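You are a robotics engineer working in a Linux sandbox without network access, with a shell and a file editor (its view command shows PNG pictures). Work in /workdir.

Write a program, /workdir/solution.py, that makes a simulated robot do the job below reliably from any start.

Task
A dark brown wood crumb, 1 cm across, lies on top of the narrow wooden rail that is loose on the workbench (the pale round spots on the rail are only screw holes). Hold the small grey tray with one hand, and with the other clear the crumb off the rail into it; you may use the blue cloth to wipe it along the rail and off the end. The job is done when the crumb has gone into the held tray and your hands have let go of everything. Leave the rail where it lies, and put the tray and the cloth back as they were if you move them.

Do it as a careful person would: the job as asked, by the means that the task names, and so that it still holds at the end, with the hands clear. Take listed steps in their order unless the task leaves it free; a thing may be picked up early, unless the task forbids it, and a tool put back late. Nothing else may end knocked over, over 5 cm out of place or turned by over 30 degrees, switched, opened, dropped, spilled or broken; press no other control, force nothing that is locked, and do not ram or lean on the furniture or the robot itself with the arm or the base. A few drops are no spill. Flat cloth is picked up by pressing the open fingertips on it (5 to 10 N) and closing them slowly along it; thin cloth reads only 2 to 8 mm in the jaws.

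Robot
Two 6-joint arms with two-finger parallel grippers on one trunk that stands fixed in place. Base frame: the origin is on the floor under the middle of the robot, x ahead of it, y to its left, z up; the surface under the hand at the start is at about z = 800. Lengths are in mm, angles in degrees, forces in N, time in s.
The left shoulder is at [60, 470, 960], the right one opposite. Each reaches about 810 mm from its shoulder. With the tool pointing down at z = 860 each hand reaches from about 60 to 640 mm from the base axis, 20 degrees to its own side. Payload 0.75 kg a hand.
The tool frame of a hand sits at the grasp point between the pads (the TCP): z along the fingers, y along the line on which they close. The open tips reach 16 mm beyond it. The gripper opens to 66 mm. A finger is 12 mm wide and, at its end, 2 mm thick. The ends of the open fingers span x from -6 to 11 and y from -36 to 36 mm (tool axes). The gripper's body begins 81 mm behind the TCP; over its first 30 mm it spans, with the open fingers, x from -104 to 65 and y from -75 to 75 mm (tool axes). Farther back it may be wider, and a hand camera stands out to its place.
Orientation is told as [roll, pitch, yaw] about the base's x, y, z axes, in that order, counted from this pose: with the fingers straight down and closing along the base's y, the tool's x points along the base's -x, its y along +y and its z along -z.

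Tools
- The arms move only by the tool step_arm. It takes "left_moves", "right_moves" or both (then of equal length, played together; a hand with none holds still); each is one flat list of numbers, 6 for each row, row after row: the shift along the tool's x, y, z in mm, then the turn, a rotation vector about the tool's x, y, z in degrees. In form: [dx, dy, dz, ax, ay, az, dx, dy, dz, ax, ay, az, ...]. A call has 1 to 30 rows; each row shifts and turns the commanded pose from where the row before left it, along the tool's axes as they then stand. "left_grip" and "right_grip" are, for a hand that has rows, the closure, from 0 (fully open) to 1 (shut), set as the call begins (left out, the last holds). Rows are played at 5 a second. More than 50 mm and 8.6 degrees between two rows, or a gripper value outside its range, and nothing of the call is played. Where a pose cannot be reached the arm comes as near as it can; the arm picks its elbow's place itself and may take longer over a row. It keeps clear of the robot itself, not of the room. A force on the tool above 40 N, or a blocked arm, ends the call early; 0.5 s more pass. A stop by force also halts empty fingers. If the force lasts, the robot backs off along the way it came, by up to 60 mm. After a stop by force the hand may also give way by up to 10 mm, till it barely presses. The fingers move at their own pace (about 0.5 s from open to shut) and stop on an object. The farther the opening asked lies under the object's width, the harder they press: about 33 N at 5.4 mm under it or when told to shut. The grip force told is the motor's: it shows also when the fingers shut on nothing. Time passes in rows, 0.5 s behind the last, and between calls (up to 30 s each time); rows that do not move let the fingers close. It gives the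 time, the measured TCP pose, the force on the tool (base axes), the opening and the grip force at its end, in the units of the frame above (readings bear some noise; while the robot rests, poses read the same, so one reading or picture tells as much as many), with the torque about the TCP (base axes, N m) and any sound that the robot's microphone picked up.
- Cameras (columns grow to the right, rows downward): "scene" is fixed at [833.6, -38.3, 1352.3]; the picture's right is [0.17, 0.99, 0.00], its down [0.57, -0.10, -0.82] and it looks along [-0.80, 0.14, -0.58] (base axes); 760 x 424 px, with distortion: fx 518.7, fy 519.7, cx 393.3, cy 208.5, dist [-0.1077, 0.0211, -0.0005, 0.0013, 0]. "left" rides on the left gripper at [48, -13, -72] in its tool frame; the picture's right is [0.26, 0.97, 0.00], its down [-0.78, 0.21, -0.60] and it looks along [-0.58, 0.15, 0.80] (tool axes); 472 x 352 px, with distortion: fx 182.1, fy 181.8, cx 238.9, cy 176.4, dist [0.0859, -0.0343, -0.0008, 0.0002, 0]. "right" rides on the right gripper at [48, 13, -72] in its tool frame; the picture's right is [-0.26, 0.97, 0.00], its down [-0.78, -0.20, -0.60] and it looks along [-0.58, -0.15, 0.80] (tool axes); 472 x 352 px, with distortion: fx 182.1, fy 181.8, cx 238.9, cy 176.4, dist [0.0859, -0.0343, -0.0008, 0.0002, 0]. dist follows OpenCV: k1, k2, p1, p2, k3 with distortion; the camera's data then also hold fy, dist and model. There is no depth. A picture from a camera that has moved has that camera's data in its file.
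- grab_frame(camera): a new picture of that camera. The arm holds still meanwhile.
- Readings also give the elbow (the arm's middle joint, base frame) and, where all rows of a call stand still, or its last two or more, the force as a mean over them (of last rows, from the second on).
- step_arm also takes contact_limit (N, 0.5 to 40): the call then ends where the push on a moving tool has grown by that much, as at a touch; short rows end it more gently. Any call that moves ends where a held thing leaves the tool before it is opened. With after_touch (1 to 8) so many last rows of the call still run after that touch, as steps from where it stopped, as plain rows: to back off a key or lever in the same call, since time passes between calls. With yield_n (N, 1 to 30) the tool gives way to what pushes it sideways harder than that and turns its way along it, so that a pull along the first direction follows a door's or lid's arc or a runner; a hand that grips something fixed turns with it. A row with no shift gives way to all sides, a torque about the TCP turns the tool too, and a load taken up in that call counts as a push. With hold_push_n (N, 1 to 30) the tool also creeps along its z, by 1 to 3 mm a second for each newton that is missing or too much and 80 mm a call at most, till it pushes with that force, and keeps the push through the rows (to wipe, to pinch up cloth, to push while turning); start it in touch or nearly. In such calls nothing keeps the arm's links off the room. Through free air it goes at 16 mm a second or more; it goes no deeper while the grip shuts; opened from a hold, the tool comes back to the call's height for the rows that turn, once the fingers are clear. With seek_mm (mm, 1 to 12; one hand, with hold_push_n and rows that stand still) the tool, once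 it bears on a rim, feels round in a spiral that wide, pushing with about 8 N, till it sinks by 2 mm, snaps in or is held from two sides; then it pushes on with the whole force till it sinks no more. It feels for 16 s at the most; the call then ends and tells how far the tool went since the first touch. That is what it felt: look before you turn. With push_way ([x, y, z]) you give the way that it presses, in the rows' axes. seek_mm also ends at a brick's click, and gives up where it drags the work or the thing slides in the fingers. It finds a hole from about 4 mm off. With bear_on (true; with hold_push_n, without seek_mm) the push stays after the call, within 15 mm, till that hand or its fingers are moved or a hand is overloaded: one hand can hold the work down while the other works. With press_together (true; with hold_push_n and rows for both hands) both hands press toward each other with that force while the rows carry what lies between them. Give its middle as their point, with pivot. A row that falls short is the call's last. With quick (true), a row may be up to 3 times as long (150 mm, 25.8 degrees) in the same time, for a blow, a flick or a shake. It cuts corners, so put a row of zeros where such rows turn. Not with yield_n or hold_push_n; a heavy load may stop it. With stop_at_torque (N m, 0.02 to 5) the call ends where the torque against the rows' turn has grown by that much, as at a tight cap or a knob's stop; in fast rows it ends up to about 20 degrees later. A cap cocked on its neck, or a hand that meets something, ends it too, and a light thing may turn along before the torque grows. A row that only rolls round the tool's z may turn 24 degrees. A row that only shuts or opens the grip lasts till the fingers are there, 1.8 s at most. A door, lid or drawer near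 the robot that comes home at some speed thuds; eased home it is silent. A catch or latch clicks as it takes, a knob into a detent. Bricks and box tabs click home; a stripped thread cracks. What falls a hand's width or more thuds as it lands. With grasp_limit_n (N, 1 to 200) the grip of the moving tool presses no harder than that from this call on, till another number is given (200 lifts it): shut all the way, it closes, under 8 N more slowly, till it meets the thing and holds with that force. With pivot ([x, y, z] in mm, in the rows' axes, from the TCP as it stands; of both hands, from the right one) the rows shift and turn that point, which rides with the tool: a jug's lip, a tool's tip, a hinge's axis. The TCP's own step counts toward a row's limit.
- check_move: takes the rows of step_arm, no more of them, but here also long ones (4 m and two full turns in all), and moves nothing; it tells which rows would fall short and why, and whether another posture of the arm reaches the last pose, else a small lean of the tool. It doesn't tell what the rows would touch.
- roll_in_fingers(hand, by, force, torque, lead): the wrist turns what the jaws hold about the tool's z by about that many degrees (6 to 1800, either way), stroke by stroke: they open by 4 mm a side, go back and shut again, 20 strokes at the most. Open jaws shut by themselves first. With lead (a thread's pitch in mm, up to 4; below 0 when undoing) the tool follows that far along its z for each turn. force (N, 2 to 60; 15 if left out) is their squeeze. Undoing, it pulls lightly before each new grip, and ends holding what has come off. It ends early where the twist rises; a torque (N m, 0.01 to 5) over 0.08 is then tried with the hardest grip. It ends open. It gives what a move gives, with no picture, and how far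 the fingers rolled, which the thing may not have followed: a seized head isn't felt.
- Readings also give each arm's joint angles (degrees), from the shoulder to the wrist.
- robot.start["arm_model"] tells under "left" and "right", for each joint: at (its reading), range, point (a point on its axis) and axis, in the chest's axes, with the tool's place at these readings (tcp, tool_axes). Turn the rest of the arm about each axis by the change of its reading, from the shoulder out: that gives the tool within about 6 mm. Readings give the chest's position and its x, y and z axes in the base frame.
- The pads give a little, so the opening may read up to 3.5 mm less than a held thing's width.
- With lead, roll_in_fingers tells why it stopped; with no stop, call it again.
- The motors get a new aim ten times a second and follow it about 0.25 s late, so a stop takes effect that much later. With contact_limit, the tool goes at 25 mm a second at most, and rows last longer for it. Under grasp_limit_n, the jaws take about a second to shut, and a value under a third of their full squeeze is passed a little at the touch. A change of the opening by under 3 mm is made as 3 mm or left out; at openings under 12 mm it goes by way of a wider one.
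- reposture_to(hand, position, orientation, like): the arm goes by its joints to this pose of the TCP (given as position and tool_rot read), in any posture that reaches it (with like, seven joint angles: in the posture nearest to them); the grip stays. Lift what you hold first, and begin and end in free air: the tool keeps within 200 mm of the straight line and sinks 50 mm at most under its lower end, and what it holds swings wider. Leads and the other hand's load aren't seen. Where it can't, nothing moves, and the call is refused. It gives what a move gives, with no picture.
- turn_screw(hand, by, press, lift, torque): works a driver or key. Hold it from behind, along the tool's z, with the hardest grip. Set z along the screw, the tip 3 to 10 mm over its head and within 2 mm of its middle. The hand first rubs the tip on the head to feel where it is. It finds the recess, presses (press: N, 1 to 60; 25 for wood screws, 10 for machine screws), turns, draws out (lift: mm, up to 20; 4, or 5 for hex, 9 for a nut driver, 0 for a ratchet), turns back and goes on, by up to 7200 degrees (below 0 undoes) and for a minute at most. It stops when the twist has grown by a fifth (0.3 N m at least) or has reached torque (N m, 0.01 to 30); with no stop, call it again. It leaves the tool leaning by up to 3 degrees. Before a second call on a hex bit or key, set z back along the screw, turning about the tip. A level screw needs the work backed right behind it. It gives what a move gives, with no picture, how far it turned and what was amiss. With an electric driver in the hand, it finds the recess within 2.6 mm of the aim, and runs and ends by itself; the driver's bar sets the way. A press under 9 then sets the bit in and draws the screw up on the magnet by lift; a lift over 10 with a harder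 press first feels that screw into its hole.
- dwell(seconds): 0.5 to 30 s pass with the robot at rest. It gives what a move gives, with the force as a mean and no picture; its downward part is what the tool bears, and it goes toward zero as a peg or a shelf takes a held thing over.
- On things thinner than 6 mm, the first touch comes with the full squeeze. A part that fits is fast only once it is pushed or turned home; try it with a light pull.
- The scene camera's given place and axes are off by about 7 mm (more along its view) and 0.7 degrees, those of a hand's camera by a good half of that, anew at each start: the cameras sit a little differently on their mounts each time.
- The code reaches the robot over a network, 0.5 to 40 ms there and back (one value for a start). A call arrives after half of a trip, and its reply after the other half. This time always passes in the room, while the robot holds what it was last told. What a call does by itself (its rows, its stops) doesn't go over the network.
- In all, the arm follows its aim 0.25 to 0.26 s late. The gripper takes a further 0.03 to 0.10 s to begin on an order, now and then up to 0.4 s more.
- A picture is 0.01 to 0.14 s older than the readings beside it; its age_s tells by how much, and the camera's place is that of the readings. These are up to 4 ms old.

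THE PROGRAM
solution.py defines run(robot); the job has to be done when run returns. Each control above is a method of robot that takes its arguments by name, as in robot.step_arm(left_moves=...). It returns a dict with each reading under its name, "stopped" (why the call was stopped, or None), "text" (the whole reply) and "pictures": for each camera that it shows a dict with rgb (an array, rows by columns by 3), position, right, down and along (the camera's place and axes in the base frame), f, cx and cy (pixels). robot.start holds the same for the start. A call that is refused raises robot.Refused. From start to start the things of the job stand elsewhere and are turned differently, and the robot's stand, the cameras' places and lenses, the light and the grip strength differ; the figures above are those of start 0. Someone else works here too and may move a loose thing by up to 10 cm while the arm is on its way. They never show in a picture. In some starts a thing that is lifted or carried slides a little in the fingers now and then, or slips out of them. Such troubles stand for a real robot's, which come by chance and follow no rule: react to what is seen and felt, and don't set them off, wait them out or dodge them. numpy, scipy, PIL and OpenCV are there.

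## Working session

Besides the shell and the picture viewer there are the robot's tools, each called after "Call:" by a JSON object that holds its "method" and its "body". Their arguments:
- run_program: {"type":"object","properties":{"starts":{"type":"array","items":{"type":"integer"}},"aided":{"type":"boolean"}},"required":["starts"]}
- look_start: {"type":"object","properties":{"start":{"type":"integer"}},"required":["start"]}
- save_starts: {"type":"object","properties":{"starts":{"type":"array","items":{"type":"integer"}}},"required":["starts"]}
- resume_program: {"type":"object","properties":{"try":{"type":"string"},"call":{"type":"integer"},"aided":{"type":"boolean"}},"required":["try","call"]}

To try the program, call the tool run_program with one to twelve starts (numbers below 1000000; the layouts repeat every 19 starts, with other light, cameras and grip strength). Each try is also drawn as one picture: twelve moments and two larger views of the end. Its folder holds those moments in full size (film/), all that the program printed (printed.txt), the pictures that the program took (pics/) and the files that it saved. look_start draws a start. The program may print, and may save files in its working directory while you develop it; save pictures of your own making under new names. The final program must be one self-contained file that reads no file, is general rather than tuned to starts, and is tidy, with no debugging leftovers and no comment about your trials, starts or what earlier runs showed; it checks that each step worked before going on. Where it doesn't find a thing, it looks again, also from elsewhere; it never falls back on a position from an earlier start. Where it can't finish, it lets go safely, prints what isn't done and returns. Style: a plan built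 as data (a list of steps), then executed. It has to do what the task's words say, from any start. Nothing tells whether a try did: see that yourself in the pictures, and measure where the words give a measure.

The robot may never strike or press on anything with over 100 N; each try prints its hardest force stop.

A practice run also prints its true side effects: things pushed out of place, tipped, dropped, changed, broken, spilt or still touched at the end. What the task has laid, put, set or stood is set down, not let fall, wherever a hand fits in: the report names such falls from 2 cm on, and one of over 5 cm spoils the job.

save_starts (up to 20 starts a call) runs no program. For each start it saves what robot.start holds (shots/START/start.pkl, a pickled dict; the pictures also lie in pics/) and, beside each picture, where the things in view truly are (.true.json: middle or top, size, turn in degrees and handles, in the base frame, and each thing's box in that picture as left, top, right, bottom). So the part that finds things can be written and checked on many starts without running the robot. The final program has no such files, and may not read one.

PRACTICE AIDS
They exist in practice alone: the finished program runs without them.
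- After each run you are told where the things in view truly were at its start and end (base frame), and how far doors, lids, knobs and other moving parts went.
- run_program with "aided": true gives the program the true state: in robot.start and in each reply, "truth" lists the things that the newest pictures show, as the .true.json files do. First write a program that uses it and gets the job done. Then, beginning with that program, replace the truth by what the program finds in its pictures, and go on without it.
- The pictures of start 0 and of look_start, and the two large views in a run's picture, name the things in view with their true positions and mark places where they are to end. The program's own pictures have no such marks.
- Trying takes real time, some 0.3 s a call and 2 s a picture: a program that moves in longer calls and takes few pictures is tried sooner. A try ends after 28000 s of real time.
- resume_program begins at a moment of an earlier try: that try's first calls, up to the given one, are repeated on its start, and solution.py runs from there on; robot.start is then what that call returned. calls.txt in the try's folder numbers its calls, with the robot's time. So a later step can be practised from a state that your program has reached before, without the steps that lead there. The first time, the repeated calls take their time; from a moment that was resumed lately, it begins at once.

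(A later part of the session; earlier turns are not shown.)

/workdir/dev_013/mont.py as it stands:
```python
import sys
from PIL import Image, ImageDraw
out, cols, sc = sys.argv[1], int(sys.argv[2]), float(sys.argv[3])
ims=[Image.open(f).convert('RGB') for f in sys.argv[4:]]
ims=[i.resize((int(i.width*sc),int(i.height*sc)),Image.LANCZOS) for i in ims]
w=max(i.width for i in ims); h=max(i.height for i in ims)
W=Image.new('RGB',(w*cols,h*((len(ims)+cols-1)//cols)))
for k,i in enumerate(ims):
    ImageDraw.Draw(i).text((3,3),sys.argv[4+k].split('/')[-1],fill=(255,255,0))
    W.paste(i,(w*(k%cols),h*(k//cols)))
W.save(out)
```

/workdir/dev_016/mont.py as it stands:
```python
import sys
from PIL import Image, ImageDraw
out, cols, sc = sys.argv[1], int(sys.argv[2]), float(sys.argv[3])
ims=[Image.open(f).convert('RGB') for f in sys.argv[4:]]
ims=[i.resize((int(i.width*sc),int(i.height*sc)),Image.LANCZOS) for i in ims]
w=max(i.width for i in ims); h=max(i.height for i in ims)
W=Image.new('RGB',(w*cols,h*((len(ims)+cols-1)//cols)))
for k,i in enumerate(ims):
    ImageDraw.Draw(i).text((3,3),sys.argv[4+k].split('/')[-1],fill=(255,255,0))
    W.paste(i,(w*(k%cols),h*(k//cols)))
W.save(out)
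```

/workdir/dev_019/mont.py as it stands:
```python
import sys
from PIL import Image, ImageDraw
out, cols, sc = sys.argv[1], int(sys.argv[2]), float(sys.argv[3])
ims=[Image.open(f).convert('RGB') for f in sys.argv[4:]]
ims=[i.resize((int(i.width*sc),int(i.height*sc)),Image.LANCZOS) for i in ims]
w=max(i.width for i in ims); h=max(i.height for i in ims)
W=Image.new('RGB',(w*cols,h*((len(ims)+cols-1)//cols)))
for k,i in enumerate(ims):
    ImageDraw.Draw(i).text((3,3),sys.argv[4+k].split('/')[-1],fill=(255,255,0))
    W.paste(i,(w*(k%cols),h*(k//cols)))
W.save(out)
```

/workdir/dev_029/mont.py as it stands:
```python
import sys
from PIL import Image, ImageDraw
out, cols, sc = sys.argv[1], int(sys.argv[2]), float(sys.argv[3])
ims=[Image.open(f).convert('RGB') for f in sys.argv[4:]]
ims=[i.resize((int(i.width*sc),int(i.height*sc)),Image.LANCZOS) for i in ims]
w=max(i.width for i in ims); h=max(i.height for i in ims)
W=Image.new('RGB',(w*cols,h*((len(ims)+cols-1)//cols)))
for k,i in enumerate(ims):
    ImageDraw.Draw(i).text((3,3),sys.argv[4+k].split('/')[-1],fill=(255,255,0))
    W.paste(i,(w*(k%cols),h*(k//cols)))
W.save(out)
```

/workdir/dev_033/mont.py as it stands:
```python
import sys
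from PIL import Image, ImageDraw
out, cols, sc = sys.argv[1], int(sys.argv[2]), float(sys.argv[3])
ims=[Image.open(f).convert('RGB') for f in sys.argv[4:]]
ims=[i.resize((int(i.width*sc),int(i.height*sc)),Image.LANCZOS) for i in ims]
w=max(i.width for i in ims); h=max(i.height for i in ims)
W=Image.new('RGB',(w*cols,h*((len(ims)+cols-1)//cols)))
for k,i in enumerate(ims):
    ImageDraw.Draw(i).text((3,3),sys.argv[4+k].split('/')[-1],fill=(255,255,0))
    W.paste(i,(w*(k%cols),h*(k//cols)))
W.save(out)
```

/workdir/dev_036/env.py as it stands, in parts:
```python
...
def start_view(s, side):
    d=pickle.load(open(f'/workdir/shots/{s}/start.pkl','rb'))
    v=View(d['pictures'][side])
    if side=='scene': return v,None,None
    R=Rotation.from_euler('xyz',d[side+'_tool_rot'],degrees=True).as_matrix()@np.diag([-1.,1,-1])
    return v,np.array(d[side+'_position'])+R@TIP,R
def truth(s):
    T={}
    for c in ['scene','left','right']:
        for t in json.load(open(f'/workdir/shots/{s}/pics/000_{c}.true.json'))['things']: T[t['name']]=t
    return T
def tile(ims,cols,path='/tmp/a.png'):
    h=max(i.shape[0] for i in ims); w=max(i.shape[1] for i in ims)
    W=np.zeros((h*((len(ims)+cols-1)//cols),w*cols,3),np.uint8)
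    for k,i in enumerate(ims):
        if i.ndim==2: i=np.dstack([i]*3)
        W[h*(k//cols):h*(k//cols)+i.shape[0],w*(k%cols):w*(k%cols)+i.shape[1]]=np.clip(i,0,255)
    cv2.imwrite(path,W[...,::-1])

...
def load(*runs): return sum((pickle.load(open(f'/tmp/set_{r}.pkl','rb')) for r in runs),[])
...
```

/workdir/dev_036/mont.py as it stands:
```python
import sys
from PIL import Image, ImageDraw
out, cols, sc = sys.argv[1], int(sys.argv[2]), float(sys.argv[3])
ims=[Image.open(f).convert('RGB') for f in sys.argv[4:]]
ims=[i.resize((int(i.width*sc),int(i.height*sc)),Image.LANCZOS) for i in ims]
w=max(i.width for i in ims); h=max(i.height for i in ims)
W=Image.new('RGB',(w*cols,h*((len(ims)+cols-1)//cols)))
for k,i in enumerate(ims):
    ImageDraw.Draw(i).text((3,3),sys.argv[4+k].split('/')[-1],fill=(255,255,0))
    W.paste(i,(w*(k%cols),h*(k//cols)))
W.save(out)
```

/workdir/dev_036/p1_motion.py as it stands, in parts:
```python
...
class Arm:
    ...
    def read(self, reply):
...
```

Call:
{"method": "run_program", "body": {"starts": [300,301,302,303,304,305,306,307,308,309,310,311]}}

```text
start 300: the program ran to its end; ended at 97 s after 85 calls; force stops 0; side effects: none; picture: runs/038_start300/film.png
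truly, at the start (base frame, mm): screw tray middle [328.0, 136.0, 816.0], turned -102.0 degrees; bung chip middle [420.0, -80.0, 840.0], turned 90.0 degrees; microfibre cloth middle [449.0, 350.0, 803.0], its own corners [[637.0, 206.0, 804.0], [593.0, 527.0, 803.0], [272.0, 488.0, 804.0], [318.0, 170.0, 807.0]], 100% lying open; aft toe rail middle [420.0, -350.0, 819.0], turned 90.0 degrees
truly, at the end (base frame, mm): screw tray middle [328.0, 133.0, 816.0], turned -102.0 degrees; bung chip middle [321.0, 107.0, 806.0], turned 82.0 degrees; aft toe rail middle [420.0, -350.0, 819.0], turned 90.0 degrees; microfibre cloth middle [448.0, 346.0, 803.0], its own corners [[633.0, 203.0, 805.0], [591.0, 524.0, 803.0], [270.0, 482.0, 804.0], [322.0, 166.0, 807.0]], 100% lying open; flat pry bar middle [625.0, -181.0, 812.0], turned 90.0 degrees; spare pack release button middle [473.0, -440.0, 825.0], slid to -0.0 (shut 0.0, open 4.0); battery pack middle [530.0, -440.0, 822.0], turned 180.0 degrees; forward toe rail middle [688.0, -402.0, 819.0], turned 90.0 degrees; toe rail screw middle [688.0, 12.0, 807.0], turned 90.0 degrees; toe rail screw middle [688.0, 243.0, 807.0], turned 90.0 degrees; battery charger middle [560.0, -585.0, 824.0], turned 90.0 degrees
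truly, parts that move: spare pack release button slides from 0 (shut) to 4 (open) mm: -0 at the start, -0 to -0 on the way, -0 at the end
Done: the crumb is in the tray, and the tray is back in its place.

start 301: the program ran to its end; ended at 149 s after 153 calls; force stops 0; side effects: none; picture: runs/038_start301/film.png
truly, at the start (base frame, mm): screw tray middle [368.0, 105.0, 816.0], turned -19.0 degrees; bung chip middle [420.0, -30.0, 840.0], turned 90.0 degrees; aft toe rail middle [420.0, -300.0, 819.0], turned 90.0 degrees; microfibre cloth middle [449.0, 401.0, 803.0], its own corners [[636.0, 256.0, 804.0], [593.0, 577.0, 803.0], [272.0, 540.0, 804.0], [315.0, 220.0, 803.0]], 100% lying open; flat pry bar middle [625.0, -131.0, 812.0], turned 90.0 degrees
truly, at the end (base frame, mm): screw tray middle [365.0, 103.0, 816.0], turned -18.0 degrees; bung chip middle [358.0, 67.0, 806.0], turned -59.0 degrees; aft toe rail middle [420.0, -299.0, 819.0], turned 90.0 degrees; flat pry bar middle [625.0, -131.0, 812.0], turned 90.0 degrees; spare pack release button middle [473.0, -390.0, 825.0], slid to -0.0 (shut 0.0, open 4.0); battery pack middle [530.0, -390.0, 822.0], turned -180.0 degrees; microfibre cloth middle [449.0, 401.0, 803.0], its own corners [[636.0, 256.0, 804.0], [593.0, 577.0, 803.0], [272.0, 540.0, 804.0], [315.0, 220.0, 803.0]], 100% lying open; forward toe rail middle [688.0, -352.0, 819.0], turned 90.0 degrees; battery charger middle [560.0, -535.0, 824.0], turned 90.0 degrees
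truly, parts that move: spare pack release button slides from 0 (shut) to 4 (open) mm: -0 at the start, -0 to -0 on the way, -0 at the end
Setback (sweep the crumb into the tray): the crumb has moved
Setback (sweep the crumb into the tray): the crumb has moved
Done: the crumb is in the tray, and the tray is back in its place.

start 302: the program ran to its end; ended at 102 s after 78 calls; force stops 0; side effects: none; picture: runs/038_start302/film.png
truly, at the start (base frame, mm): screw tray middle [323.0, 132.0, 816.0], turned 24.0 degrees; bung chip middle [420.0, -80.0, 840.0], turned 90.0 degrees; microfibre cloth middle [449.0, 350.0, 803.0], its own corners [[636.0, 206.0, 804.0], [593.0, 527.0, 803.0], [272.0, 489.0, 804.0], [316.0, 172.0, 807.0]], 100% lying open; aft toe rail middle [420.0, -350.0, 819.0], turned 90.0 degrees; flat pry bar middle [625.0, -181.0, 812.0], turned 90.0 degrees
truly, at the end (base frame, mm): screw tray middle [314.0, 143.0, 816.0], turned 27.0 degrees; bung chip middle [288.0, 130.0, 806.0], turned 33.0 degrees; aft toe rail middle [420.0, -349.0, 819.0], turned 90.0 degrees; microfibre cloth middle [445.0, 347.0, 803.0], its own corners [[622.0, 199.0, 805.0], [590.0, 522.0, 803.0], [270.0, 478.0, 804.0], [314.0, 187.0, 824.0]], 98% lying open; flat pry bar middle [625.0, -181.0, 812.0], turned 90.0 degrees; spare pack release button middle [473.0, -440.0, 825.0], slid to -0.0 (shut 0.0, open 4.0); battery pack middle [530.0, -440.0, 822.0], turned 180.0 degrees; forward toe rail middle [688.0, -402.0, 819.0], turned 90.0 degrees; toe rail screw middle [688.0, 12.0, 807.0], turned 90.0 degrees; toe rail screw middle [688.0, 243.0, 807.0], turned 90.0 degrees; battery charger middle [560.0, -585.0, 824.0],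 turned 90.0 degrees; rubber mallet middle [795.0, -440.0, 825.0], turned 93.0 degrees
truly, parts that move: spare pack release button slides from 0 (shut) to 4 (open) mm: -0 at the start, -0 to -0 on the way, -0 at the end
Done: the crumb is in the tray, and the tray is back in its place.

start 303: the program ran to its end; ended at 111 s after 99 calls; force stops 0; side effects: none; picture: runs/038_start303/film.png
truly, at the start (base frame, mm): screw tray middle [365.0, 78.0, 816.0], turned -129.0 degrees; microfibre cloth middle [499.0, 351.0, 803.0], its own corners [[686.0, 206.0, 804.0], [643.0, 527.0, 803.0], [323.0, 490.0, 804.0], [365.0, 170.0, 803.0]], 100% lying open; aft toe rail middle [470.0, -350.0, 819.0], turned 90.0 degrees; flat pry bar middle [675.0, -181.0, 812.0], turned 90.0 degrees; spare pack release button middle [523.0, -440.0, 825.0], slid to -0.0 (shut 0.0, open 4.0)
truly, at the end (base frame, mm): screw tray middle [365.0, 76.0, 816.0], turned -129.0 degrees; bung chip middle [330.0, 44.0, 807.0], turned 33.0 degrees; aft toe rail middle [470.0, -351.0, 819.0], turned 90.0 degrees; flat pry bar middle [675.0, -181.0, 812.0], turned 90.0 degrees; spare pack release button middle [523.0, -440.0, 825.0], slid to -0.0 (shut 0.0, open 4.0); microfibre cloth middle [499.0, 351.0, 803.0], its own corners [[686.0, 206.0, 804.0], [643.0, 527.0, 803.0], [323.0, 490.0, 804.0], [365.0, 170.0, 803.0]], 100% lying open; battery pack middle [580.0, -440.0, 822.0], turned 180.0 degrees; forward toe rail middle [738.0, -402.0, 819.0], turned 90.0 degrees; battery charger middle [610.0, -585.0, 824.0], turned 90.0 degrees
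truly, parts that move: spare pack release button slides from 0 (shut) to 4 (open) mm: -0 at the start, -0 to -0 on the way, -0 at the end
Done: the crumb is in the tray, and the tray is back in its place.

start 304: the program ran to its end; ended at 108 s after 101 calls; force stops 0; side effects: none; picture: runs/038_start304/film.png
truly, at the start (base frame, mm): screw tray middle [367.0, 100.0, 816.0], turned -166.0 degrees; bung chip middle [420.0, -30.0, 840.0], turned 90.0 degrees; aft toe rail middle [420.0, -300.0, 819.0], turned 90.0 degrees; microfibre cloth middle [449.0, 401.0, 803.0], its own corners [[636.0, 256.0, 804.0], [593.0, 577.0, 803.0], [273.0, 540.0, 804.0], [315.0, 220.0, 803.0]], 100% lying open; flat pry bar middle [625.0, -131.0, 812.0], turned 90.0 degrees; toe rail screw middle [688.0, 293.0, 807.0], turned 90.0 degrees; toe rail screw middle [688.0, 62.0, 807.0], turned 90.0 degrees; battery pack middle [530.0, -390.0, 822.0], turned 180.0 degrees; long screwdriver middle [745.0, 19.0, 813.0], turned -92.0 degrees; sanding block middle [755.0, 310.0, 815.0], turned 92.0 degrees
truly, at the end (base frame, mm): screw tray middle [369.0, 96.0, 816.0], turned -165.0 degrees; bung chip middle [377.0, 58.0, 807.0], turned 18.0 degrees; aft toe rail middle [419.0, -300.0, 819.0], turned 90.0 degrees; flat pry bar middle [625.0, -131.0, 812.0], turned 90.0 degrees; spare pack release button middle [473.0, -390.0, 825.0], slid to -0.0 (shut 0.0, open 4.0); microfibre cloth middle [449.0, 401.0, 803.0], its own corners [[636.0, 256.0, 804.0], [593.0, 577.0, 803.0], [273.0, 540.0, 804.0], [315.0, 220.0, 803.0]], 100% lying open; battery pack middle [530.0, -390.0, 822.0], turned 180.0 degrees; forward toe rail middle [688.0, -352.0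, 819.0], turned 90.0 degrees; toe rail screw middle [688.0, 293.0, 807.0], turned 90.0 degrees; toe rail screw middle [688.0, 62.0, 807.0], turned 90.0 degrees; long screwdriver middle [745.0, 19.0, 813.0], turned -92.0 degrees; battery charger middle [560.0, -535.0, 824.0], turned 90.0 degrees; rubber mallet middle [795.0, -390.0, 825.0], turned 93.0 degrees; sanding block middle [755.0, 310.0, 815.0], turned 92.0 degrees
truly, parts that move: spare pack release button slides from 0 (shut) to 4 (open) mm: -0 at the start, -0 to -0 on the way, -0 at the end
Done: the crumb is in the tray, and the tray is back in its place.

start 305: the program ran to its end; ended at 110 s after 104 calls; force stops 0; side effects: none; picture: runs/038_start305/film.png
truly, at the start (base frame, mm): screw tray middle [410.0, 134.0, 816.0], turned 152.0 degrees; aft toe rail middle [420.0, -300.0, 819.0], turned 90.0 degrees; microfibre cloth middle [449.0, 401.0, 803.0], its own corners [[636.0, 256.0, 804.0], [593.0, 577.0, 803.0], [272.0, 540.0, 804.0], [315.0, 220.0, 803.0]], 100% lying open; flat pry bar middle [625.0, -131.0, 812.0], turned 90.0 degrees; spare pack release button middle [473.0, -390.0, 825.0], slid to -0.0 (shut 0.0, open 4.0)
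truly, at the end (base frame, mm): screw tray middle [411.0, 132.0, 816.0], turned 151.0 degrees; bung chip middle [388.0, 107.0, 807.0], turned 43.0 degrees; aft toe rail middle [420.0, -300.0, 819.0], turned 90.0 degrees; microfibre cloth middle [449.0, 401.0, 803.0], its own corners [[636.0, 256.0, 804.0], [593.0, 577.0, 803.0], [272.0, 540.0, 804.0], [315.0, 220.0, 803.0]], 100% lying open; flat pry bar middle [625.0, -131.0, 812.0], turned 90.0 degrees; spare pack release button middle [473.0, -390.0, 825.0], slid to -0.0 (shut 0.0, open 4.0); battery pack middle [530.0, -390.0, 822.0], turned -180.0 degrees; forward toe rail middle [688.0, -352.0, 819.0], turned 90.0 degrees; battery charger middle [560.0, -535.0, 824.0], turned 90.0 degrees
truly, parts that move: spare pack release button slides from 0 (shut) to 4 (open) mm: -0 at the start, -0 to -0 on the way, -0 at the end
Done: the crumb is in the tray, and the tray is back in its place.

start 306: the program ran to its end; ended at 38 s after 32 calls; force stops 12, the hardest at 49 N; side effects: none; picture: runs/038_start306/film.png
truly, at the start (base frame, mm): screw tray middle [526.0, 69.0, 816.0], turned -142.0 degrees; bung chip middle [420.0, -80.0, 840.0], turned 90.0 degrees; aft toe rail middle [420.0, -350.0, 819.0], turned 90.0 degrees; flat pry bar middle [625.0, -181.0, 812.0], turned 90.0 degrees; spare pack release button middle [473.0, -440.0, 825.0], slid to -0.0 (shut 0.0, open 4.0); battery pack middle [530.0, -440.0, 822.0], turned 180.0 degrees; toe rail screw middle [688.0, 12.0, 807.0], turned 90.0 degrees
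truly, at the end (base frame, mm): screw tray middle [526.0, 69.0, 816.0], turned -142.0 degrees; bung chip middle [420.0, -80.0, 840.0], turned 90.0 degrees; aft toe rail middle [420.0, -350.0, 819.0], turned 90.0 degrees; flat pry bar middle [625.0, -181.0, 812.0], turned 90.0 degrees; spare pack release button middle [473.0, -440.0, 825.0], slid to -0.0 (shut 0.0, open 4.0); battery pack middle [530.0, -440.0, 822.0], turned 180.0 degrees; forward toe rail middle [688.0, -402.0, 819.0], turned 90.0 degrees; toe rail screw middle [688.0, 12.0, 807.0], turned 90.0 degrees; rubber mallet middle [795.0, -440.0, 825.0], turned 93.0 degrees; battery charger middle [560.0, -585.0, 824.0], turned 90.0 degrees; long screwdriver middle [745.0, -31.0, 813.0], turned -92.0 degrees
truly, parts that move: spare pack release button slides from 0 (shut) to 4 (open) mm: -0 at the start, -0 to -0 on the way, -0 at the end
Setback (find the tray): the left hand was stopped on its way
Setback (find the tray): the left hand was stopped on its way
Setback (find the tray): the left hand was stopped on its way
Setback (find the tray): the left hand was stopped on its way
Setback (find the tray): the left hand was stopped on its way
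Setback (find the tray): the left hand was stopped on its way
Setback (find the tray): the left hand was stopped on its way
Setback (find the tray): the left hand was stopped on its way
Setback (find the tray): the left hand was stopped on its way
Setback (find the tray): the left hand was stopped on its way
Setback (find the tray): the left hand was stopped on its way
Setback (find the tray): the left hand was stopped on its way
Not done: could not find the tray. The crumb is not in the tray. The tray is not known to be back in its place.

start 307: the program ran to its end; ended at 113 s after 99 calls; force stops 0; side effects: none; picture: runs/038_start307/film.png
truly, at the start (base frame, mm): screw tray middle [345.0, 69.0, 816.0], turned 6.0 degrees; aft toe rail middle [470.0, -300.0, 819.0], turned 90.0 degrees; flat pry bar middle [675.0, -131.0, 812.0], turned 90.0 degrees; battery pack middle [580.0, -390.0, 822.0], turned -180.0 degrees; microfibre cloth middle [499.0, 401.0, 803.0], its own corners [[686.0, 256.0, 804.0], [643.0, 577.0, 803.0], [322.0, 540.0, 804.0], [365.0, 220.0, 803.0]], 100% lying open
truly, at the end (base frame, mm): screw tray middle [343.0, 66.0, 816.0], turned 6.0 degrees; bung chip middle [341.0, 32.0, 807.0], turned -36.0 degrees; aft toe rail middle [470.0, -295.0, 819.0], turned 89.0 degrees; flat pry bar middle [675.0, -131.0, 812.0], turned 90.0 degrees; spare pack release button middle [523.0, -390.0, 825.0], slid to -0.0 (shut 0.0, open 4.0); battery pack middle [580.0, -390.0, 822.0], turned -180.0 degrees; microfibre cloth middle [499.0, 401.0, 803.0], its own corners [[686.0, 256.0, 804.0], [643.0, 577.0, 803.0], [322.0, 540.0, 804.0], [365.0, 220.0, 803.0]], 100% lying open; forward toe rail middle [738.0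, -352.0, 819.0], turned 90.0 degrees; toe rail screw middle [738.0, 62.0, 807.0], turned 90.0 degrees; battery charger middle [610.0, -535.0, 824.0], turned 90.0 degrees; rubber mallet middle [845.0, -390.0, 825.0], turned 93.0 degrees
truly, parts that move: spare pack release button slides from 0 (shut) to 4 (open) mm: -0 at the start, -0 to -0 on the way, -0 at the end
Done: the crumb is in the tray, and the tray is back in its place.

start 308: the program ran to its end; ended at 124 s after 114 calls; force stops 0; side effects: none; picture: runs/038_start308/film.png
truly, at the start (base frame, mm): screw tray middle [286.0, 102.0, 816.0], turned 39.0 degrees; bung chip middle [420.0, -30.0, 840.0], turned 90.0 degrees; aft toe rail middle [420.0, -300.0, 819.0], turned 90.0 degrees; flat pry bar middle [625.0, -131.0, 812.0], turned 90.0 degrees; microfibre cloth middle [449.0, 401.0, 803.0], its own corners [[636.0, 256.0, 804.0], [593.0, 577.0, 803.0], [273.0, 540.0, 804.0], [315.0, 220.0, 803.0]], 100% lying open; spare pack release button middle [473.0, -390.0, 825.0], slid to -0.0 (shut 0.0, open 4.0); battery pack middle [530.0, -390.0, 822.0], turned 180.0 degrees; toe rail screw middle [688.0, 62.0, 807.0], turned 90.0 degrees
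truly, at the end (base frame, mm): screw tray middle [288.0, 98.0, 816.0], turned 39.0 degrees; bung chip middle [247.0, 79.0, 806.0], turned -83.0 degrees; aft toe rail middle [420.0, -302.0, 819.0], turned 90.0 degrees; flat pry bar middle [625.0, -131.0, 812.0], turned 90.0 degrees; spare pack release button middle [473.0, -390.0, 825.0], slid to -0.0 (shut 0.0, open 4.0); battery pack middle [530.0, -390.0, 822.0], turned 180.0 degrees; microfibre cloth middle [449.0, 401.0, 803.0], its own corners [[636.0, 256.0, 804.0], [593.0, 577.0, 803.0], [273.0, 540.0, 804.0], [315.0, 220.0, 803.0]], 100% lying open; forward toe rail middle [688.0, -352.0, 819.0], turned 90.0 degrees; battery charger middle [560.0, -535.0, 824.0], turned 90.0 degrees; rubber mallet middle [795.0, -390.0, 825.0], turned 93.0 degrees
truly, parts that move: spare pack release button slides from 0 (shut) to 4 (open) mm: -0 at the start, -0 to -0 on the way, -0 at the end
Done: the crumb is in the tray, and the tray is back in its place.

start 309: the program ran to its end; ended at 127 s after 110 calls; force stops 0; side effects: none; picture: runs/038_start309/film.png
truly, at the start (base frame, mm): screw tray middle [312.0, 17.0, 816.0], turned 24.0 degrees; bung chip middle [420.0, -30.0, 840.0], turned 90.0 degrees; aft toe rail middle [420.0, -300.0, 819.0], turned 90.0 degrees; spare pack release button middle [473.0, -390.0, 825.0], slid to -0.0 (shut 0.0, open 4.0); flat pry bar middle [625.0, -131.0, 812.0], turned 90.0 degrees; battery pack middle [530.0, -390.0, 822.0], turned -180.0 degrees; forward toe rail middle [688.0, -352.0, 819.0], turned 90.0 degrees; toe rail screw middle [688.0, 62.0, 807.0], turned 90.0 degrees; battery charger middle [560.0, -535.0, 824.0],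 turned 90.0 degrees; microfibre cloth middle [449.0, 401.0, 803.0], its own corners [[636.0, 256.0, 804.0], [593.0, 577.0, 803.0], [272.0, 540.0, 804.0], [315.0, 220.0, 803.0]], 100% lying open
truly, at the end (base frame, mm): screw tray middle [311.0, 14.0, 816.0], turned 24.0 degrees; bung chip middle [278.0, 2.0, 807.0], turned -58.0 degrees; aft toe rail middle [420.0, -299.0, 819.0], turned 90.0 degrees; flat pry bar middle [625.0, -131.0, 812.0], turned 90.0 degrees; spare pack release button middle [473.0, -390.0, 825.0], slid to -0.0 (shut 0.0, open 4.0); battery pack middle [530.0, -390.0, 822.0], turned -180.0 degrees; forward toe rail middle [688.0, -352.0, 819.0], turned 90.0 degrees; microfibre cloth middle [449.0, 401.0, 803.0], its own corners [[636.0, 256.0, 804.0], [593.0, 577.0, 803.0], [272.0, 540.0, 804.0], [315.0, 220.0, 803.0]], 100% lying open; battery charger middle [560.0, -535.0, 824.0], turned 90.0 degrees
truly, parts that move: spare pack release button slides from 0 (shut) to 4 (open) mm: -0 at the start, -0 to -0 on the way, -0 at the end
Done: the crumb is in the tray, and the tray is back in its place.

start 310: the program ran to its end; ended at 36 s after 31 calls; force stops 0; side effects: none; picture: runs/038_start310/film.png
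truly, at the start (base frame, mm): screw tray middle [567.0, 106.0, 816.0], turned -83.0 degrees; aft toe rail middle [470.0, -300.0, 819.0], turned 90.0 degrees; flat pry bar middle [675.0, -131.0, 812.0], turned 90.0 degrees; battery pack middle [580.0, -390.0, 822.0], turned 180.0 degrees
truly, at the end (base frame, mm): screw tray middle [567.0, 106.0, 816.0], turned -83.0 degrees; bung chip middle [470.0, -30.0, 840.0], turned 90.0 degrees; aft toe rail middle [470.0, -300.0, 819.0], turned 90.0 degrees; flat pry bar middle [675.0, -131.0, 812.0], turned 90.0 degrees; spare pack release button middle [523.0, -390.0, 825.0], slid to -0.0 (shut 0.0, open 4.0); battery pack middle [580.0, -390.0, 822.0], turned 180.0 degrees; forward toe rail middle [738.0, -352.0, 819.0], turned 90.0 degrees; toe rail screw middle [738.0, 62.0, 807.0], turned 90.0 degrees; battery charger middle [610.0, -535.0, 824.0], turned 90.0 degrees; long screwdriver middle [795.0, 19.0, 813.0], turned -92.0 degrees
truly, parts that move: spare pack release button slides from 0 (shut) to 4 (open) mm: -0 at the start, -0 to -0 on the way, -0 at the end
Setback (find the tray): the left hand was stopped on its way
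Setback (find the tray): the left hand was stopped on its way
Setback (find the tray): the left hand was stopped on its way
Setback (find the tray): the left hand was stopped on its way
Setback (find the tray): the left hand was stopped on its way
Setback (find the tray): the left hand was stopped on its way
Setback (find the tray): the left hand was stopped on its way
Setback (find the tray): the left hand was stopped on its way
Setback (find the tray): the left hand was stopped on its way
Setback (find the tray): the left hand was stopped on its way
Setback (find the tray): the left hand was stopped on its way
Setback (find the tray): the left hand was stopped on its way
Setback: -0.0015151515151514694 is not a number from 0 to 1
Setback: -0.0015151515151514694 is not a number from 0 to 1
Not done: could not find the tray. The crumb is not in the tray. The tray is not known to be back in its place.

start 311: the program ran to its end; ended at 112 s after 105 calls; force stops 0; side effects: none; picture: runs/038_start311/film.png
truly, at the start (base frame, mm): screw tray middle [381.0, 132.0, 816.0], turned -49.0 degrees; bung chip middle [420.0, -30.0, 840.0], turned 90.0 degrees; microfibre cloth middle [449.0, 401.0, 803.0], its own corners [[636.0, 256.0, 804.0], [593.0, 577.0, 803.0], [273.0, 540.0, 804.0], [315.0, 220.0, 803.0]], 100% lying open; aft toe rail middle [420.0, -300.0, 819.0], turned 90.0 degrees; toe rail screw middle [688.0, 293.0, 807.0], turned 90.0 degrees; toe rail screw middle [688.0, 62.0, 807.0], turned 90.0 degrees; flat pry bar middle [625.0, -131.0, 812.0], turned 90.0 degrees
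truly, at the end (base frame, mm): screw tray middle [383.0, 130.0, 816.0], turned -49.0 degrees; bung chip middle [349.0, 121.0, 806.0], turned -179.0 degrees; aft toe rail middle [420.0, -301.0, 819.0], turned 90.0 degrees; microfibre cloth middle [449.0, 401.0, 803.0], its own corners [[636.0, 256.0, 804.0], [593.0, 577.0, 803.0], [273.0, 540.0, 804.0], [315.0, 220.0, 803.0]], 100% lying open; flat pry bar middle [625.0, -131.0, 812.0], turned 90.0 degrees; spare pack release button middle [473.0, -390.0, 825.0], slid to -0.0 (shut 0.0, open 4.0); battery pack middle [530.0, -390.0, 822.0], turned 180.0 degrees; forward toe rail middle [688.0, -352.0, 819.0], turned 90.0 degrees; battery charger middle [560.0, -535.0, 824.0], turned 90.0 degrees
truly, parts that move: spare pack release button slides from 0 (shut) to 4 (open) mm: -0 at the start, -0 to -0 on the way, -0 at the end
Done: the crumb is in the tray, and the tray is back in its place.
```

```bash
cd /workdir; for s in 306 310; do head -14 runs/038_start$s/calls.txt | cut -c1-200; ls runs/038_start$s runs/038_start$s/pics | tr '\n' ' '; echo; done; python3 dev/mont.py /tmp/a.png 2 1.0 runs/038_start306/film/$(ls runs/038_start306/film | head -1) runs/038_start306/film/$(ls runs/038_start306/film | sed -n 6p) runs/038_start310/film/$(ls runs/038_start310/film | head -1) runs/038_start310/film/$(ls runs/038_start310/film | sed -n 6p)
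```

```text
1 4.9 s step_arm
2 5.0 s grab_frame
3 6.8 s step_arm
4 6.8 s grab_frame
5 8.6 s step_arm
6 10.0 s step_arm
7 11.0 s dwell
8 12.1 s step_arm
9 13.1 s dwell
10 14.1 s step_arm
11 15.2 s dwell
12 16.2 s step_arm
13 17.2 s dwell
14 18.2 s step_arm
runs/038_start306: calls.txt film film.png pics printed.txt solution.py  runs/038_start306/pics: 000_left.json 000_left.png 000_right.json 000_right.png 000_scene.json 000_scene.png 002_right.json 002_right.png 005_right.json 005_right.png 
1 4.9 s step_arm
2 4.9 s grab_frame
3 7.7 s step_arm
4 7.7 s grab_frame
5 9.7 s step_arm
6 11.5 s step_arm
7 12.6 s dwell
8 13.9 s step_arm
9 15.0 s dwell
10 16.2 s step_arm
11 17.3 s dwell
12 18.3 s step_arm
13 19.3 s dwell
14 20.4 s step_arm
runs/038_start310: calls.txt film film.png pics printed.txt solution.py  runs/038_start310/pics: 000_left.json 000_left.png 000_right.json 000_right.png 000_scene.json 000_scene.png 002_right.json 002_right.png 005_right.json 005_right.png 
```

View /tmp/a.png

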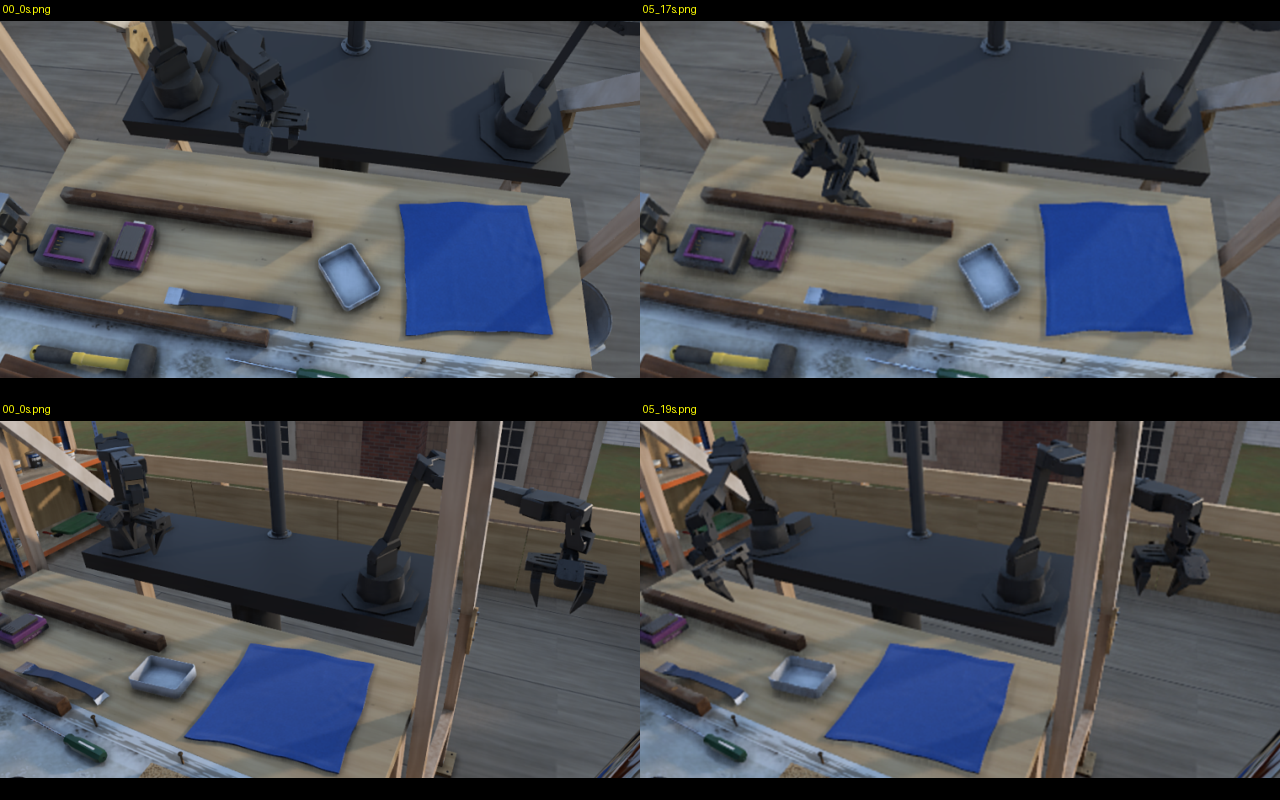

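Call:
{"method": "save_starts", "body": {"starts": [306,310]}}

```text
shots/306: start.pkl, pics/000_scene.true.json, pics/000_right.true.json, pics/000_left.true.json
shots/310: start.pkl, pics/000_scene.true.json, pics/000_right.true.json, pics/000_left.true.json
```

```bash
cd /workdir; cat > dev/startpos.py <<'E'
import json,glob,pickle,numpy as np,os
np.set_printoptions(suppress=True,linewidth=200,precision=0)
seen={}
for d in glob.glob('/workdir/runs/*_start*')+glob.glob('/workdir/shots/*'):
    s=int(d.split('start')[-1].split('/')[-1])
    try: seen[s]=[json.load(open(f'{d}/pics/000_{h}.json')) for h in('left','right')]
    except Exception as e: pass
P=np.array([[j['position'] for j in v] for v in seen.values()]); print(len(P))
for h in (0,1): print(np.percentile(P[:,h],[0,5,25,50,75,95,100],axis=0).T)
for s,p in sorted(zip(seen,P.tolist())):
    if abs(p[0][1])>480 or abs(p[1][1])>480 or p[0][0]<300 or p[1][0]<300: print(s,s%19,np.array(p).ravel())
E
python3 dev/startpos.py; python3 - <<'E'
import pickle
for s in (306,310):
    d=pickle.load(open(f'/workdir/shots/{s}/start.pkl','rb'))
    print({k:d[k] for k in d if k.startswith(('left_p','left_t','left_j','left_e','right_p','right_t','right_j','right_e','chest p'))})
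print(d['arm_model']['left'])
E
```

```text
103
[[ 180.  229.  254.  268.  309.  335.  374.]
 [  75.  136.  160.  182.  210.  262.  887.]
 [1086. 1090. 1122. 1150. 1171. 1205. 1246.]]
[[ 212.  221.  233.  285.  295.  302.  327.]
 [-172. -116.  -94.  -71.  -54.  -33.  -27.]
 [1088. 1088. 1089. 1113. 1136. 1157. 1168.]]
0 0 [ 309.  203. 1130.  286. -104. 1090.]
1 1 [ 248.  181. 1190.  302.  -40. 1089.]
2 2 [ 218.  102. 1138.  217. -106. 1154.]
3 3 [ 328.  171. 1090.  279. -122. 1127.]
4 4 [ 236.  199. 1189.  302.  -42. 1089.]
5 5 [ 328.  169. 1090.  272. -139. 1110.]
6 6 [ 310.  206. 1142.  296.  -70. 1089.]
7 7 [ 257.  169. 1174.  298.  -58. 1088.]
8 8 [ 262.  158. 1170.  233.  -58. 1119.]
9 9 [ 214.  111. 1159.  230.  -69. 1135.]
10 10 [ 253.  174. 1203.  230.  -67. 1133.]
11 11 [ 259.  165. 1151.  298.  -64. 1088.]
12 12 [ 302.  217. 1148.  238.  -34. 1124.]
14 14 [ 292.  231. 1171.  236.  -50. 1149.]
15 15 [ 299.  222. 1159.  291.  -88. 1089.]
16 16 [ 253.  173. 1165.  225.  -85. 1150.]
17 17 [ 234.  203. 1193.  290.  -93. 1119.]
18 18 [ 318.  191. 1090.  286. -106. 1090.]
19 0 [ 270.  146. 1132.  234.  -54. 1142.]
34 15 [ 247.  184. 1175.  297.  -65. 1089.]
36 17 [ 331.  251. 1130.  231.  -68. 1138.]
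53 15 [ 240.  193. 1191.  301.  -47. 1089.]
55 17 [ 253.  174. 1169.  302.  -36. 1088.]
95 0 [ 270.  142. 1131.  230.  -71. 1125.]
96 1 [ 317.  192. 1123.  300.  -54. 1089.]
97 2 [ 311.  203. 1133.  212. -115. 1165.]
98 3 [ 266.  151. 1129.  297.  -64. 1090.]
99 4 [ 260.  165. 1179.  232.  -59. 1157.]
100 5 [ 273.  138. 1134.  281. -116. 1115.]
101 6 [ 306.  210. 1091.  290.  -92. 1112.]
102 7 [ 245.  186. 1190.  303.  -34. 1088.]
103 8 [ 328.  170. 1090.  283. -112. 1125.]
104 9 [ 272.  140. 1090.  221.  -94. 1144.]
105 10 [ 253.  173. 1158.  292.  -88. 1116.]
106 11 [ 254.  170. 1156.  230.  -72. 1125.]
107 12 [ 268.  262. 1172.  237.  -40. 1147.]
108 13 [ 255.  173. 1205.  230.  -68. 1122.]
109 14 [ 261.  162. 1172.  235.  -49. 1146.]
110 15 [ 234.  202. 1206.  292.  -88. 1089.]
111 16 [ 268.  148. 1113.  289.  -94. 1089.]
112 17 [ 250.  180. 1169.  296.  -71. 1089.]
113 18 [ 323.  183. 1090.  295.  -71. 1089.]
114 0 [ 267.  149. 1174.  299.  -56. 1109.]
115 1 [ 357.  301. 1130.  292.  -86. 1090.]
116 2 [ 270.  143. 1141.  290.  -92. 1089.]
117 3 [ 322.  184. 1113.  292.  -83. 1090.]
119 5 [ 267.  151. 1134.  270. -141. 1089.]
120 6 [ 316.  192. 1119.  287. -102. 1089.]
122 8 [ 303.  222. 1152.  298.  -63. 1089.]
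123 9 [ 337.  206. 1091.  292.  -86. 1089.]
124 10 [ 243.  188. 1215.  292.  -89. 1121.]
127 13 [ 336.  236. 1139.  233.  -61. 1139.]
128 14 [ 253.  176. 1178.  225.  -83. 1128.]
129 15 [ 261.  160. 1177.  232.  -61. 1156.]
130 16 [ 331.  264. 1144.  300.  -56. 1088.]
131 17 [ 284.  243. 1150.  288.  -97. 1089.]
132 18 [ 261.  159. 1150.  230.  -69. 1126.]
133 0 [ 263.  156. 1157.  294.  -78. 1113.]
136 3 [ 248.  182. 1177.  291.  -90. 1090.]
139 6 [ 299.  221. 1130.  222.  -94. 1160.]
142 9 [ 269.  152. 1114.  219. -101. 1137.]
143 10 [ 214.  112. 1175.  291.  -85. 1089.]
146 13 [ 320.  185. 1090.  239.  -32. 1142.]
148 15 [ 316.  246. 1160.  296.  -71. 1089.]
150 17 [ 258.  165. 1168.  234.  -53. 1133.]
167 15 [ 317.  192. 1117.  238.  -32. 1149.]
200 10 [ 306.  210. 1090.  224.  -92. 1160.]
201 11 [ 265.  152. 1177.  292.  -88. 1088.]
203 13 [ 261.  159. 1153.  301.  -46. 1089.]
204 14 [ 241.  192. 1216.  232.  -61. 1164.]
205 15 [ 261.  160. 1170.  240.  -27. 1132.]
206 16 [ 315.  195. 1122.  299.  -54. 1088.]
207 17 [ 248.  181. 1166.  287. -102. 1090.]
208 18 [ 262.  160. 1151.  284. -111. 1129.]
209 0 [ 300.  220. 1139.  236.  -48. 1157.]
210 1 [ 307.  208. 1136.  239.  -33. 1136.]
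211 2 [ 345.  210. 1090.  287. -103. 1090.]
212 3 [ 260.  164. 1164.  283. -112. 1090.]
214 5 [ 280.  118. 1090.  215. -109. 1155.]
215 6 [ 295.  228. 1145.  290.  -92. 1089.]
216 7 [ 247.  184. 1193.  239.  -28. 1149.]
217 8 [ 272.  140. 1090.  292.  -83. 1115.]
218 9 [ 374.  236. 1091.  218. -104. 1168.]
224 15 [ 260.  161. 1167.  229.  -72. 1145.]
226 17 [ 291.  234. 1111.  232.  -63. 1135.]
243 15 [ 285.  241. 1128.  238.  -33. 1113.]
245 17 [ 291.  232. 1160.  287. -102. 1090.]
300 15 [ 258.  165. 1138.  235.  -50. 1156.]
301 16 [ 267.  146. 1136.  236.  -49. 1131.]
302 17 [ 259.  166. 1188.  229.  -72. 1147.]
303 18 [ 273.  135. 1090.  284. -113. 1129.]
304 0 [ 325.  175. 1090.  299.  -58. 1089.]
305 1 [ 233.  203. 1220.  233.  -61. 1128.]
306 2 [ 180.  778. 1246.  285. -108. 1090.]
307 3 [ 267.  150. 1168.  279. -121. 1091.]
308 4 [ 262.  160. 1150.  298.  -60. 1112.]
309 5 [ 229.   75. 1142.  327. -172. 1090.]
310 6 [ 196.  887. 1086.  293.  -79. 1089.]
311 7 [ 310.  205. 1091.  232.  -62. 1154.]
{'left_position': [228.3, 791.2, 1174.4], 'left_tool_rot': [0.0, 0.1, -0.2], 'left_joint angles': [-62.3, 5.6, 0.0, 60.6, -0.2, 113.9, -62.6], 'left_elbow': [100.9, 547.9, 1253.1], 'right_position': [331.9, -122.3, 1018.2], 'right_tool_rot': [-0.5, 0.4, 0.1], 'right_joint angles': [52.0, 16.9, 0.0, 75.4, 0.0, 88.4, 51.8], 'right_elbow': [149.0, -357.0, 1229.9], 'chest position': [-0.1, -0.0, 960.0]}
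{'left_position': [244.2, 899.0, 1014.5], 'left_tool_rot': [-0.2, 0.0, 0.0], 'left_joint angles': [-66.8, 21.9, 0.0, 68.4, 0.0, 89.8, -66.9], 'left_elbow': [126.2, 624.2, 1216.0], 'right_position': [341.1, -92.4, 1016.8], 'right_tool_rot': [-0.6, 0.5, 0.2], 'right_joint angles': [53.3, 23.4, 0.0, 65.7, 0.0, 91.8, 53.1], 'right_elbow': [163.9, -331.2, 1211.8], 'chest position': [-0.0, -0.0, 960.0]}
{'at': [-66.78, 21.93, 0.01, 68.42, 0.05, 89.82, -66.88], 'range': [[-175.0, 175.0], [-104.0, 70.0], [0.0, 0.0], [2.0, 178.0], [-175.0, 175.0], [-105.0, 126.0], [-175.0, 175.0]], 'point': [[60.0, 470.0, -48.1], [60.0, 470.0, 0.0], [60.0, 470.0, 0.0], [125.9, 623.8, 256.0], [204.8, 807.6, 254.8], [244.2, 899.5, 254.2], [244.2, 899.1, 149.5]], 'axis': [[0.0, 0.0, -1.0], [-0.919, 0.3942, 0.0], [0.0, 0.0, 0.0], [-0.919, 0.3942, 0.0], [-0.3942, -0.919, 0.0061], [-0.919, 0.3942, -0.0008], [0.0004, 0.003, 1.0]], 'slides': [False, False, False, False, False, False, False], 'tcp': [244.2, 898.9, 54.5], 'tool_axes': [[-1.0, 0.0008, -0.0004], [0.0008, 1.0, -0.003], [0.0004, -0.003, -1.0]]}
```

Call:
{"method": "save_starts", "body": {"starts": [400,401,402,403,404,405,406,407,408,409,410,411,412,413,414,415,416,417,418,419]}}

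```text
shots/400: start.pkl, pics/000_scene.true.json, pics/000_right.true.json, pics/000_left.true.json
shots/401: start.pkl, pics/000_scene.true.json, pics/000_right.true.json, pics/000_left.true.json
shots/402: start.pkl, pics/000_scene.true.json, pics/000_right.true.json, pics/000_left.true.json
shots/403: start.pkl, pics/000_scene.true.json, pics/000_right.true.json, pics/000_left.true.json
shots/404: start.pkl, pics/000_scene.true.json, pics/000_right.true.json, pics/000_left.true.json
shots/405: start.pkl, pics/000_scene.true.json, pics/000_right.true.json, pics/000_left.true.json
shots/406: start.pkl, pics/000_scene.true.json, pics/000_right.true.json, pics/000_left.true.json
shots/407: start.pkl, pics/000_scene.true.json, pics/000_right.true.json, pics/000_left.true.json
shots/408: start.pkl, pics/000_scene.true.json, pics/000_right.true.json, pics/000_left.true.json
shots/409: start.pkl, pics/000_scene.true.json, pics/000_right.true.json, pics/000_left.true.json
shots/410: start.pkl, pics/000_scene.true.json, pics/000_right.true.json, pics/000_left.true.json
shots/411: start.pkl, pics/000_scene.true.json, pics/000_right.true.json, pics/000_left.true.json
shots/412: start.pkl, pics/000_scene.true.json, pics/000_right.true.json, pics/000_left.true.json
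shots/413: start.pkl, pics/000_scene.true.json, pics/000_right.true.json, pics/000_left.true.json
shots/414: start.pkl, pics/000_scene.true.json, pics/000_right.true.json, pics/000_left.true.json
shots/415: start.pkl, pics/000_scene.true.json, pics/000_right.true.json, pics/000_left.true.json
shots/416: start.pkl, pics/000_scene.true.json, pics/000_right.true.json, pics/000_left.true.json
shots/417: start.pkl, pics/000_scene.true.json, pics/000_right.true.json, pics/000_left.true.json
shots/418: start.pkl, pics/000_scene.true.json, pics/000_right.true.json, pics/000_left.true.json
shots/419: start.pkl, pics/000_scene.true.json, pics/000_right.true.json, pics/000_left.true.json
```

```bash
cd /workdir; sed -i 's/ or p\[0\]\[0\]<300 or p\[1\]\[0\]<300//; s/>480/>330/g' dev/startpos.py; python3 dev/startpos.py; python3 dev/mont.py /tmp/a.png 4 0.5 $(for s in 400 401 402 403 404 405 406 407 408 409 410 411 412 413 414 310; do echo shots/$s/pics/000_scene.png; done)
```

```text
123
[[ 180.  216.  253.  269.  310.  335.  374.]
 [  75.  112.  160.  184.  210.  260.  887.]
 [1086. 1090. 1120. 1145. 1171. 1203. 1246.]]
[[ 212.  222.  233.  285.  295.  302.  327.]
 [-172. -115.  -92.  -71.  -54.  -33.  -27.]
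 [1088. 1088. 1089. 1113. 1136. 1157. 1168.]]
202 12 [ 316.  332. 1137.  303.  -35. 1088.]
306 2 [ 180.  778. 1246.  285. -108. 1090.]
310 6 [ 196.  887. 1086.  293.  -79. 1089.]
```

View /tmp/a.png

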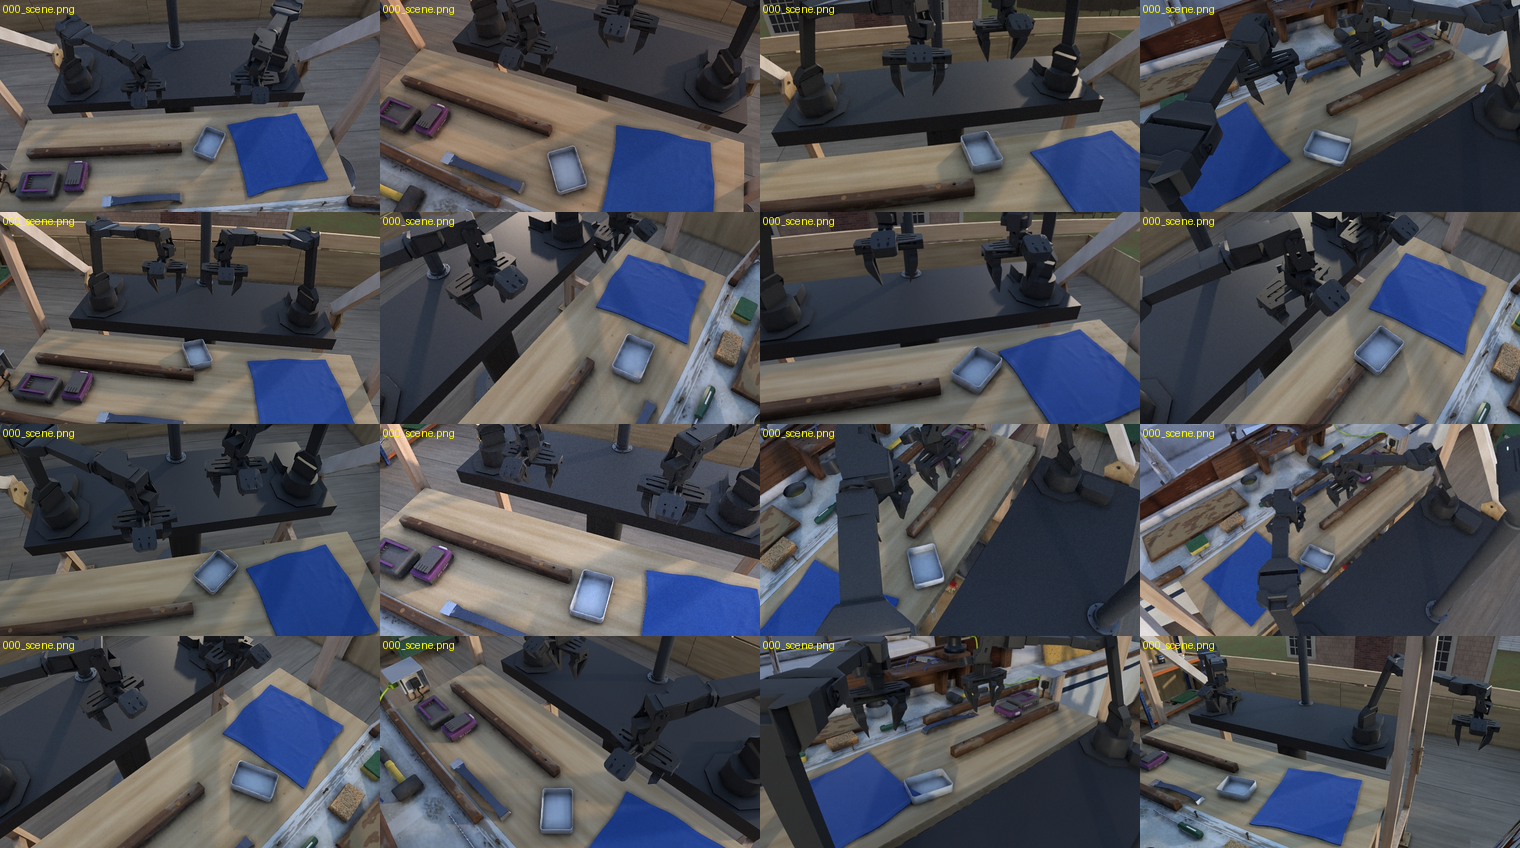

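```bash
cd /workdir; cat > /tmp/g.py <<'E'
exec(open('/workdir/dev/env.py').read())
ims=[]
for s,c in ((310,'scene'),(404,'scene'),(310,'left'),(306,'left')):
    v=start_view(s,c)[0]; T=truth(s); print(s,c,v.origin,T['aft toe rail']['centre'])
    ims.append(np.clip(v.rgb*1.3,0,255))
tile(ims,2)
E
python3 /tmp/g.py
```

```text
310 scene [1143.6  774.  1521.5] [470.0, -300.0, 819.0]
404 scene [1059.1  102.5 1604.1] [420.0, -300.0, 819.0]
310 left [ 195.8  886.9 1086.5] [470.0, -300.0, 819.0]
306 left [ 180.   778.3 1246.5] [420.0, -350.0, 819.0]
```

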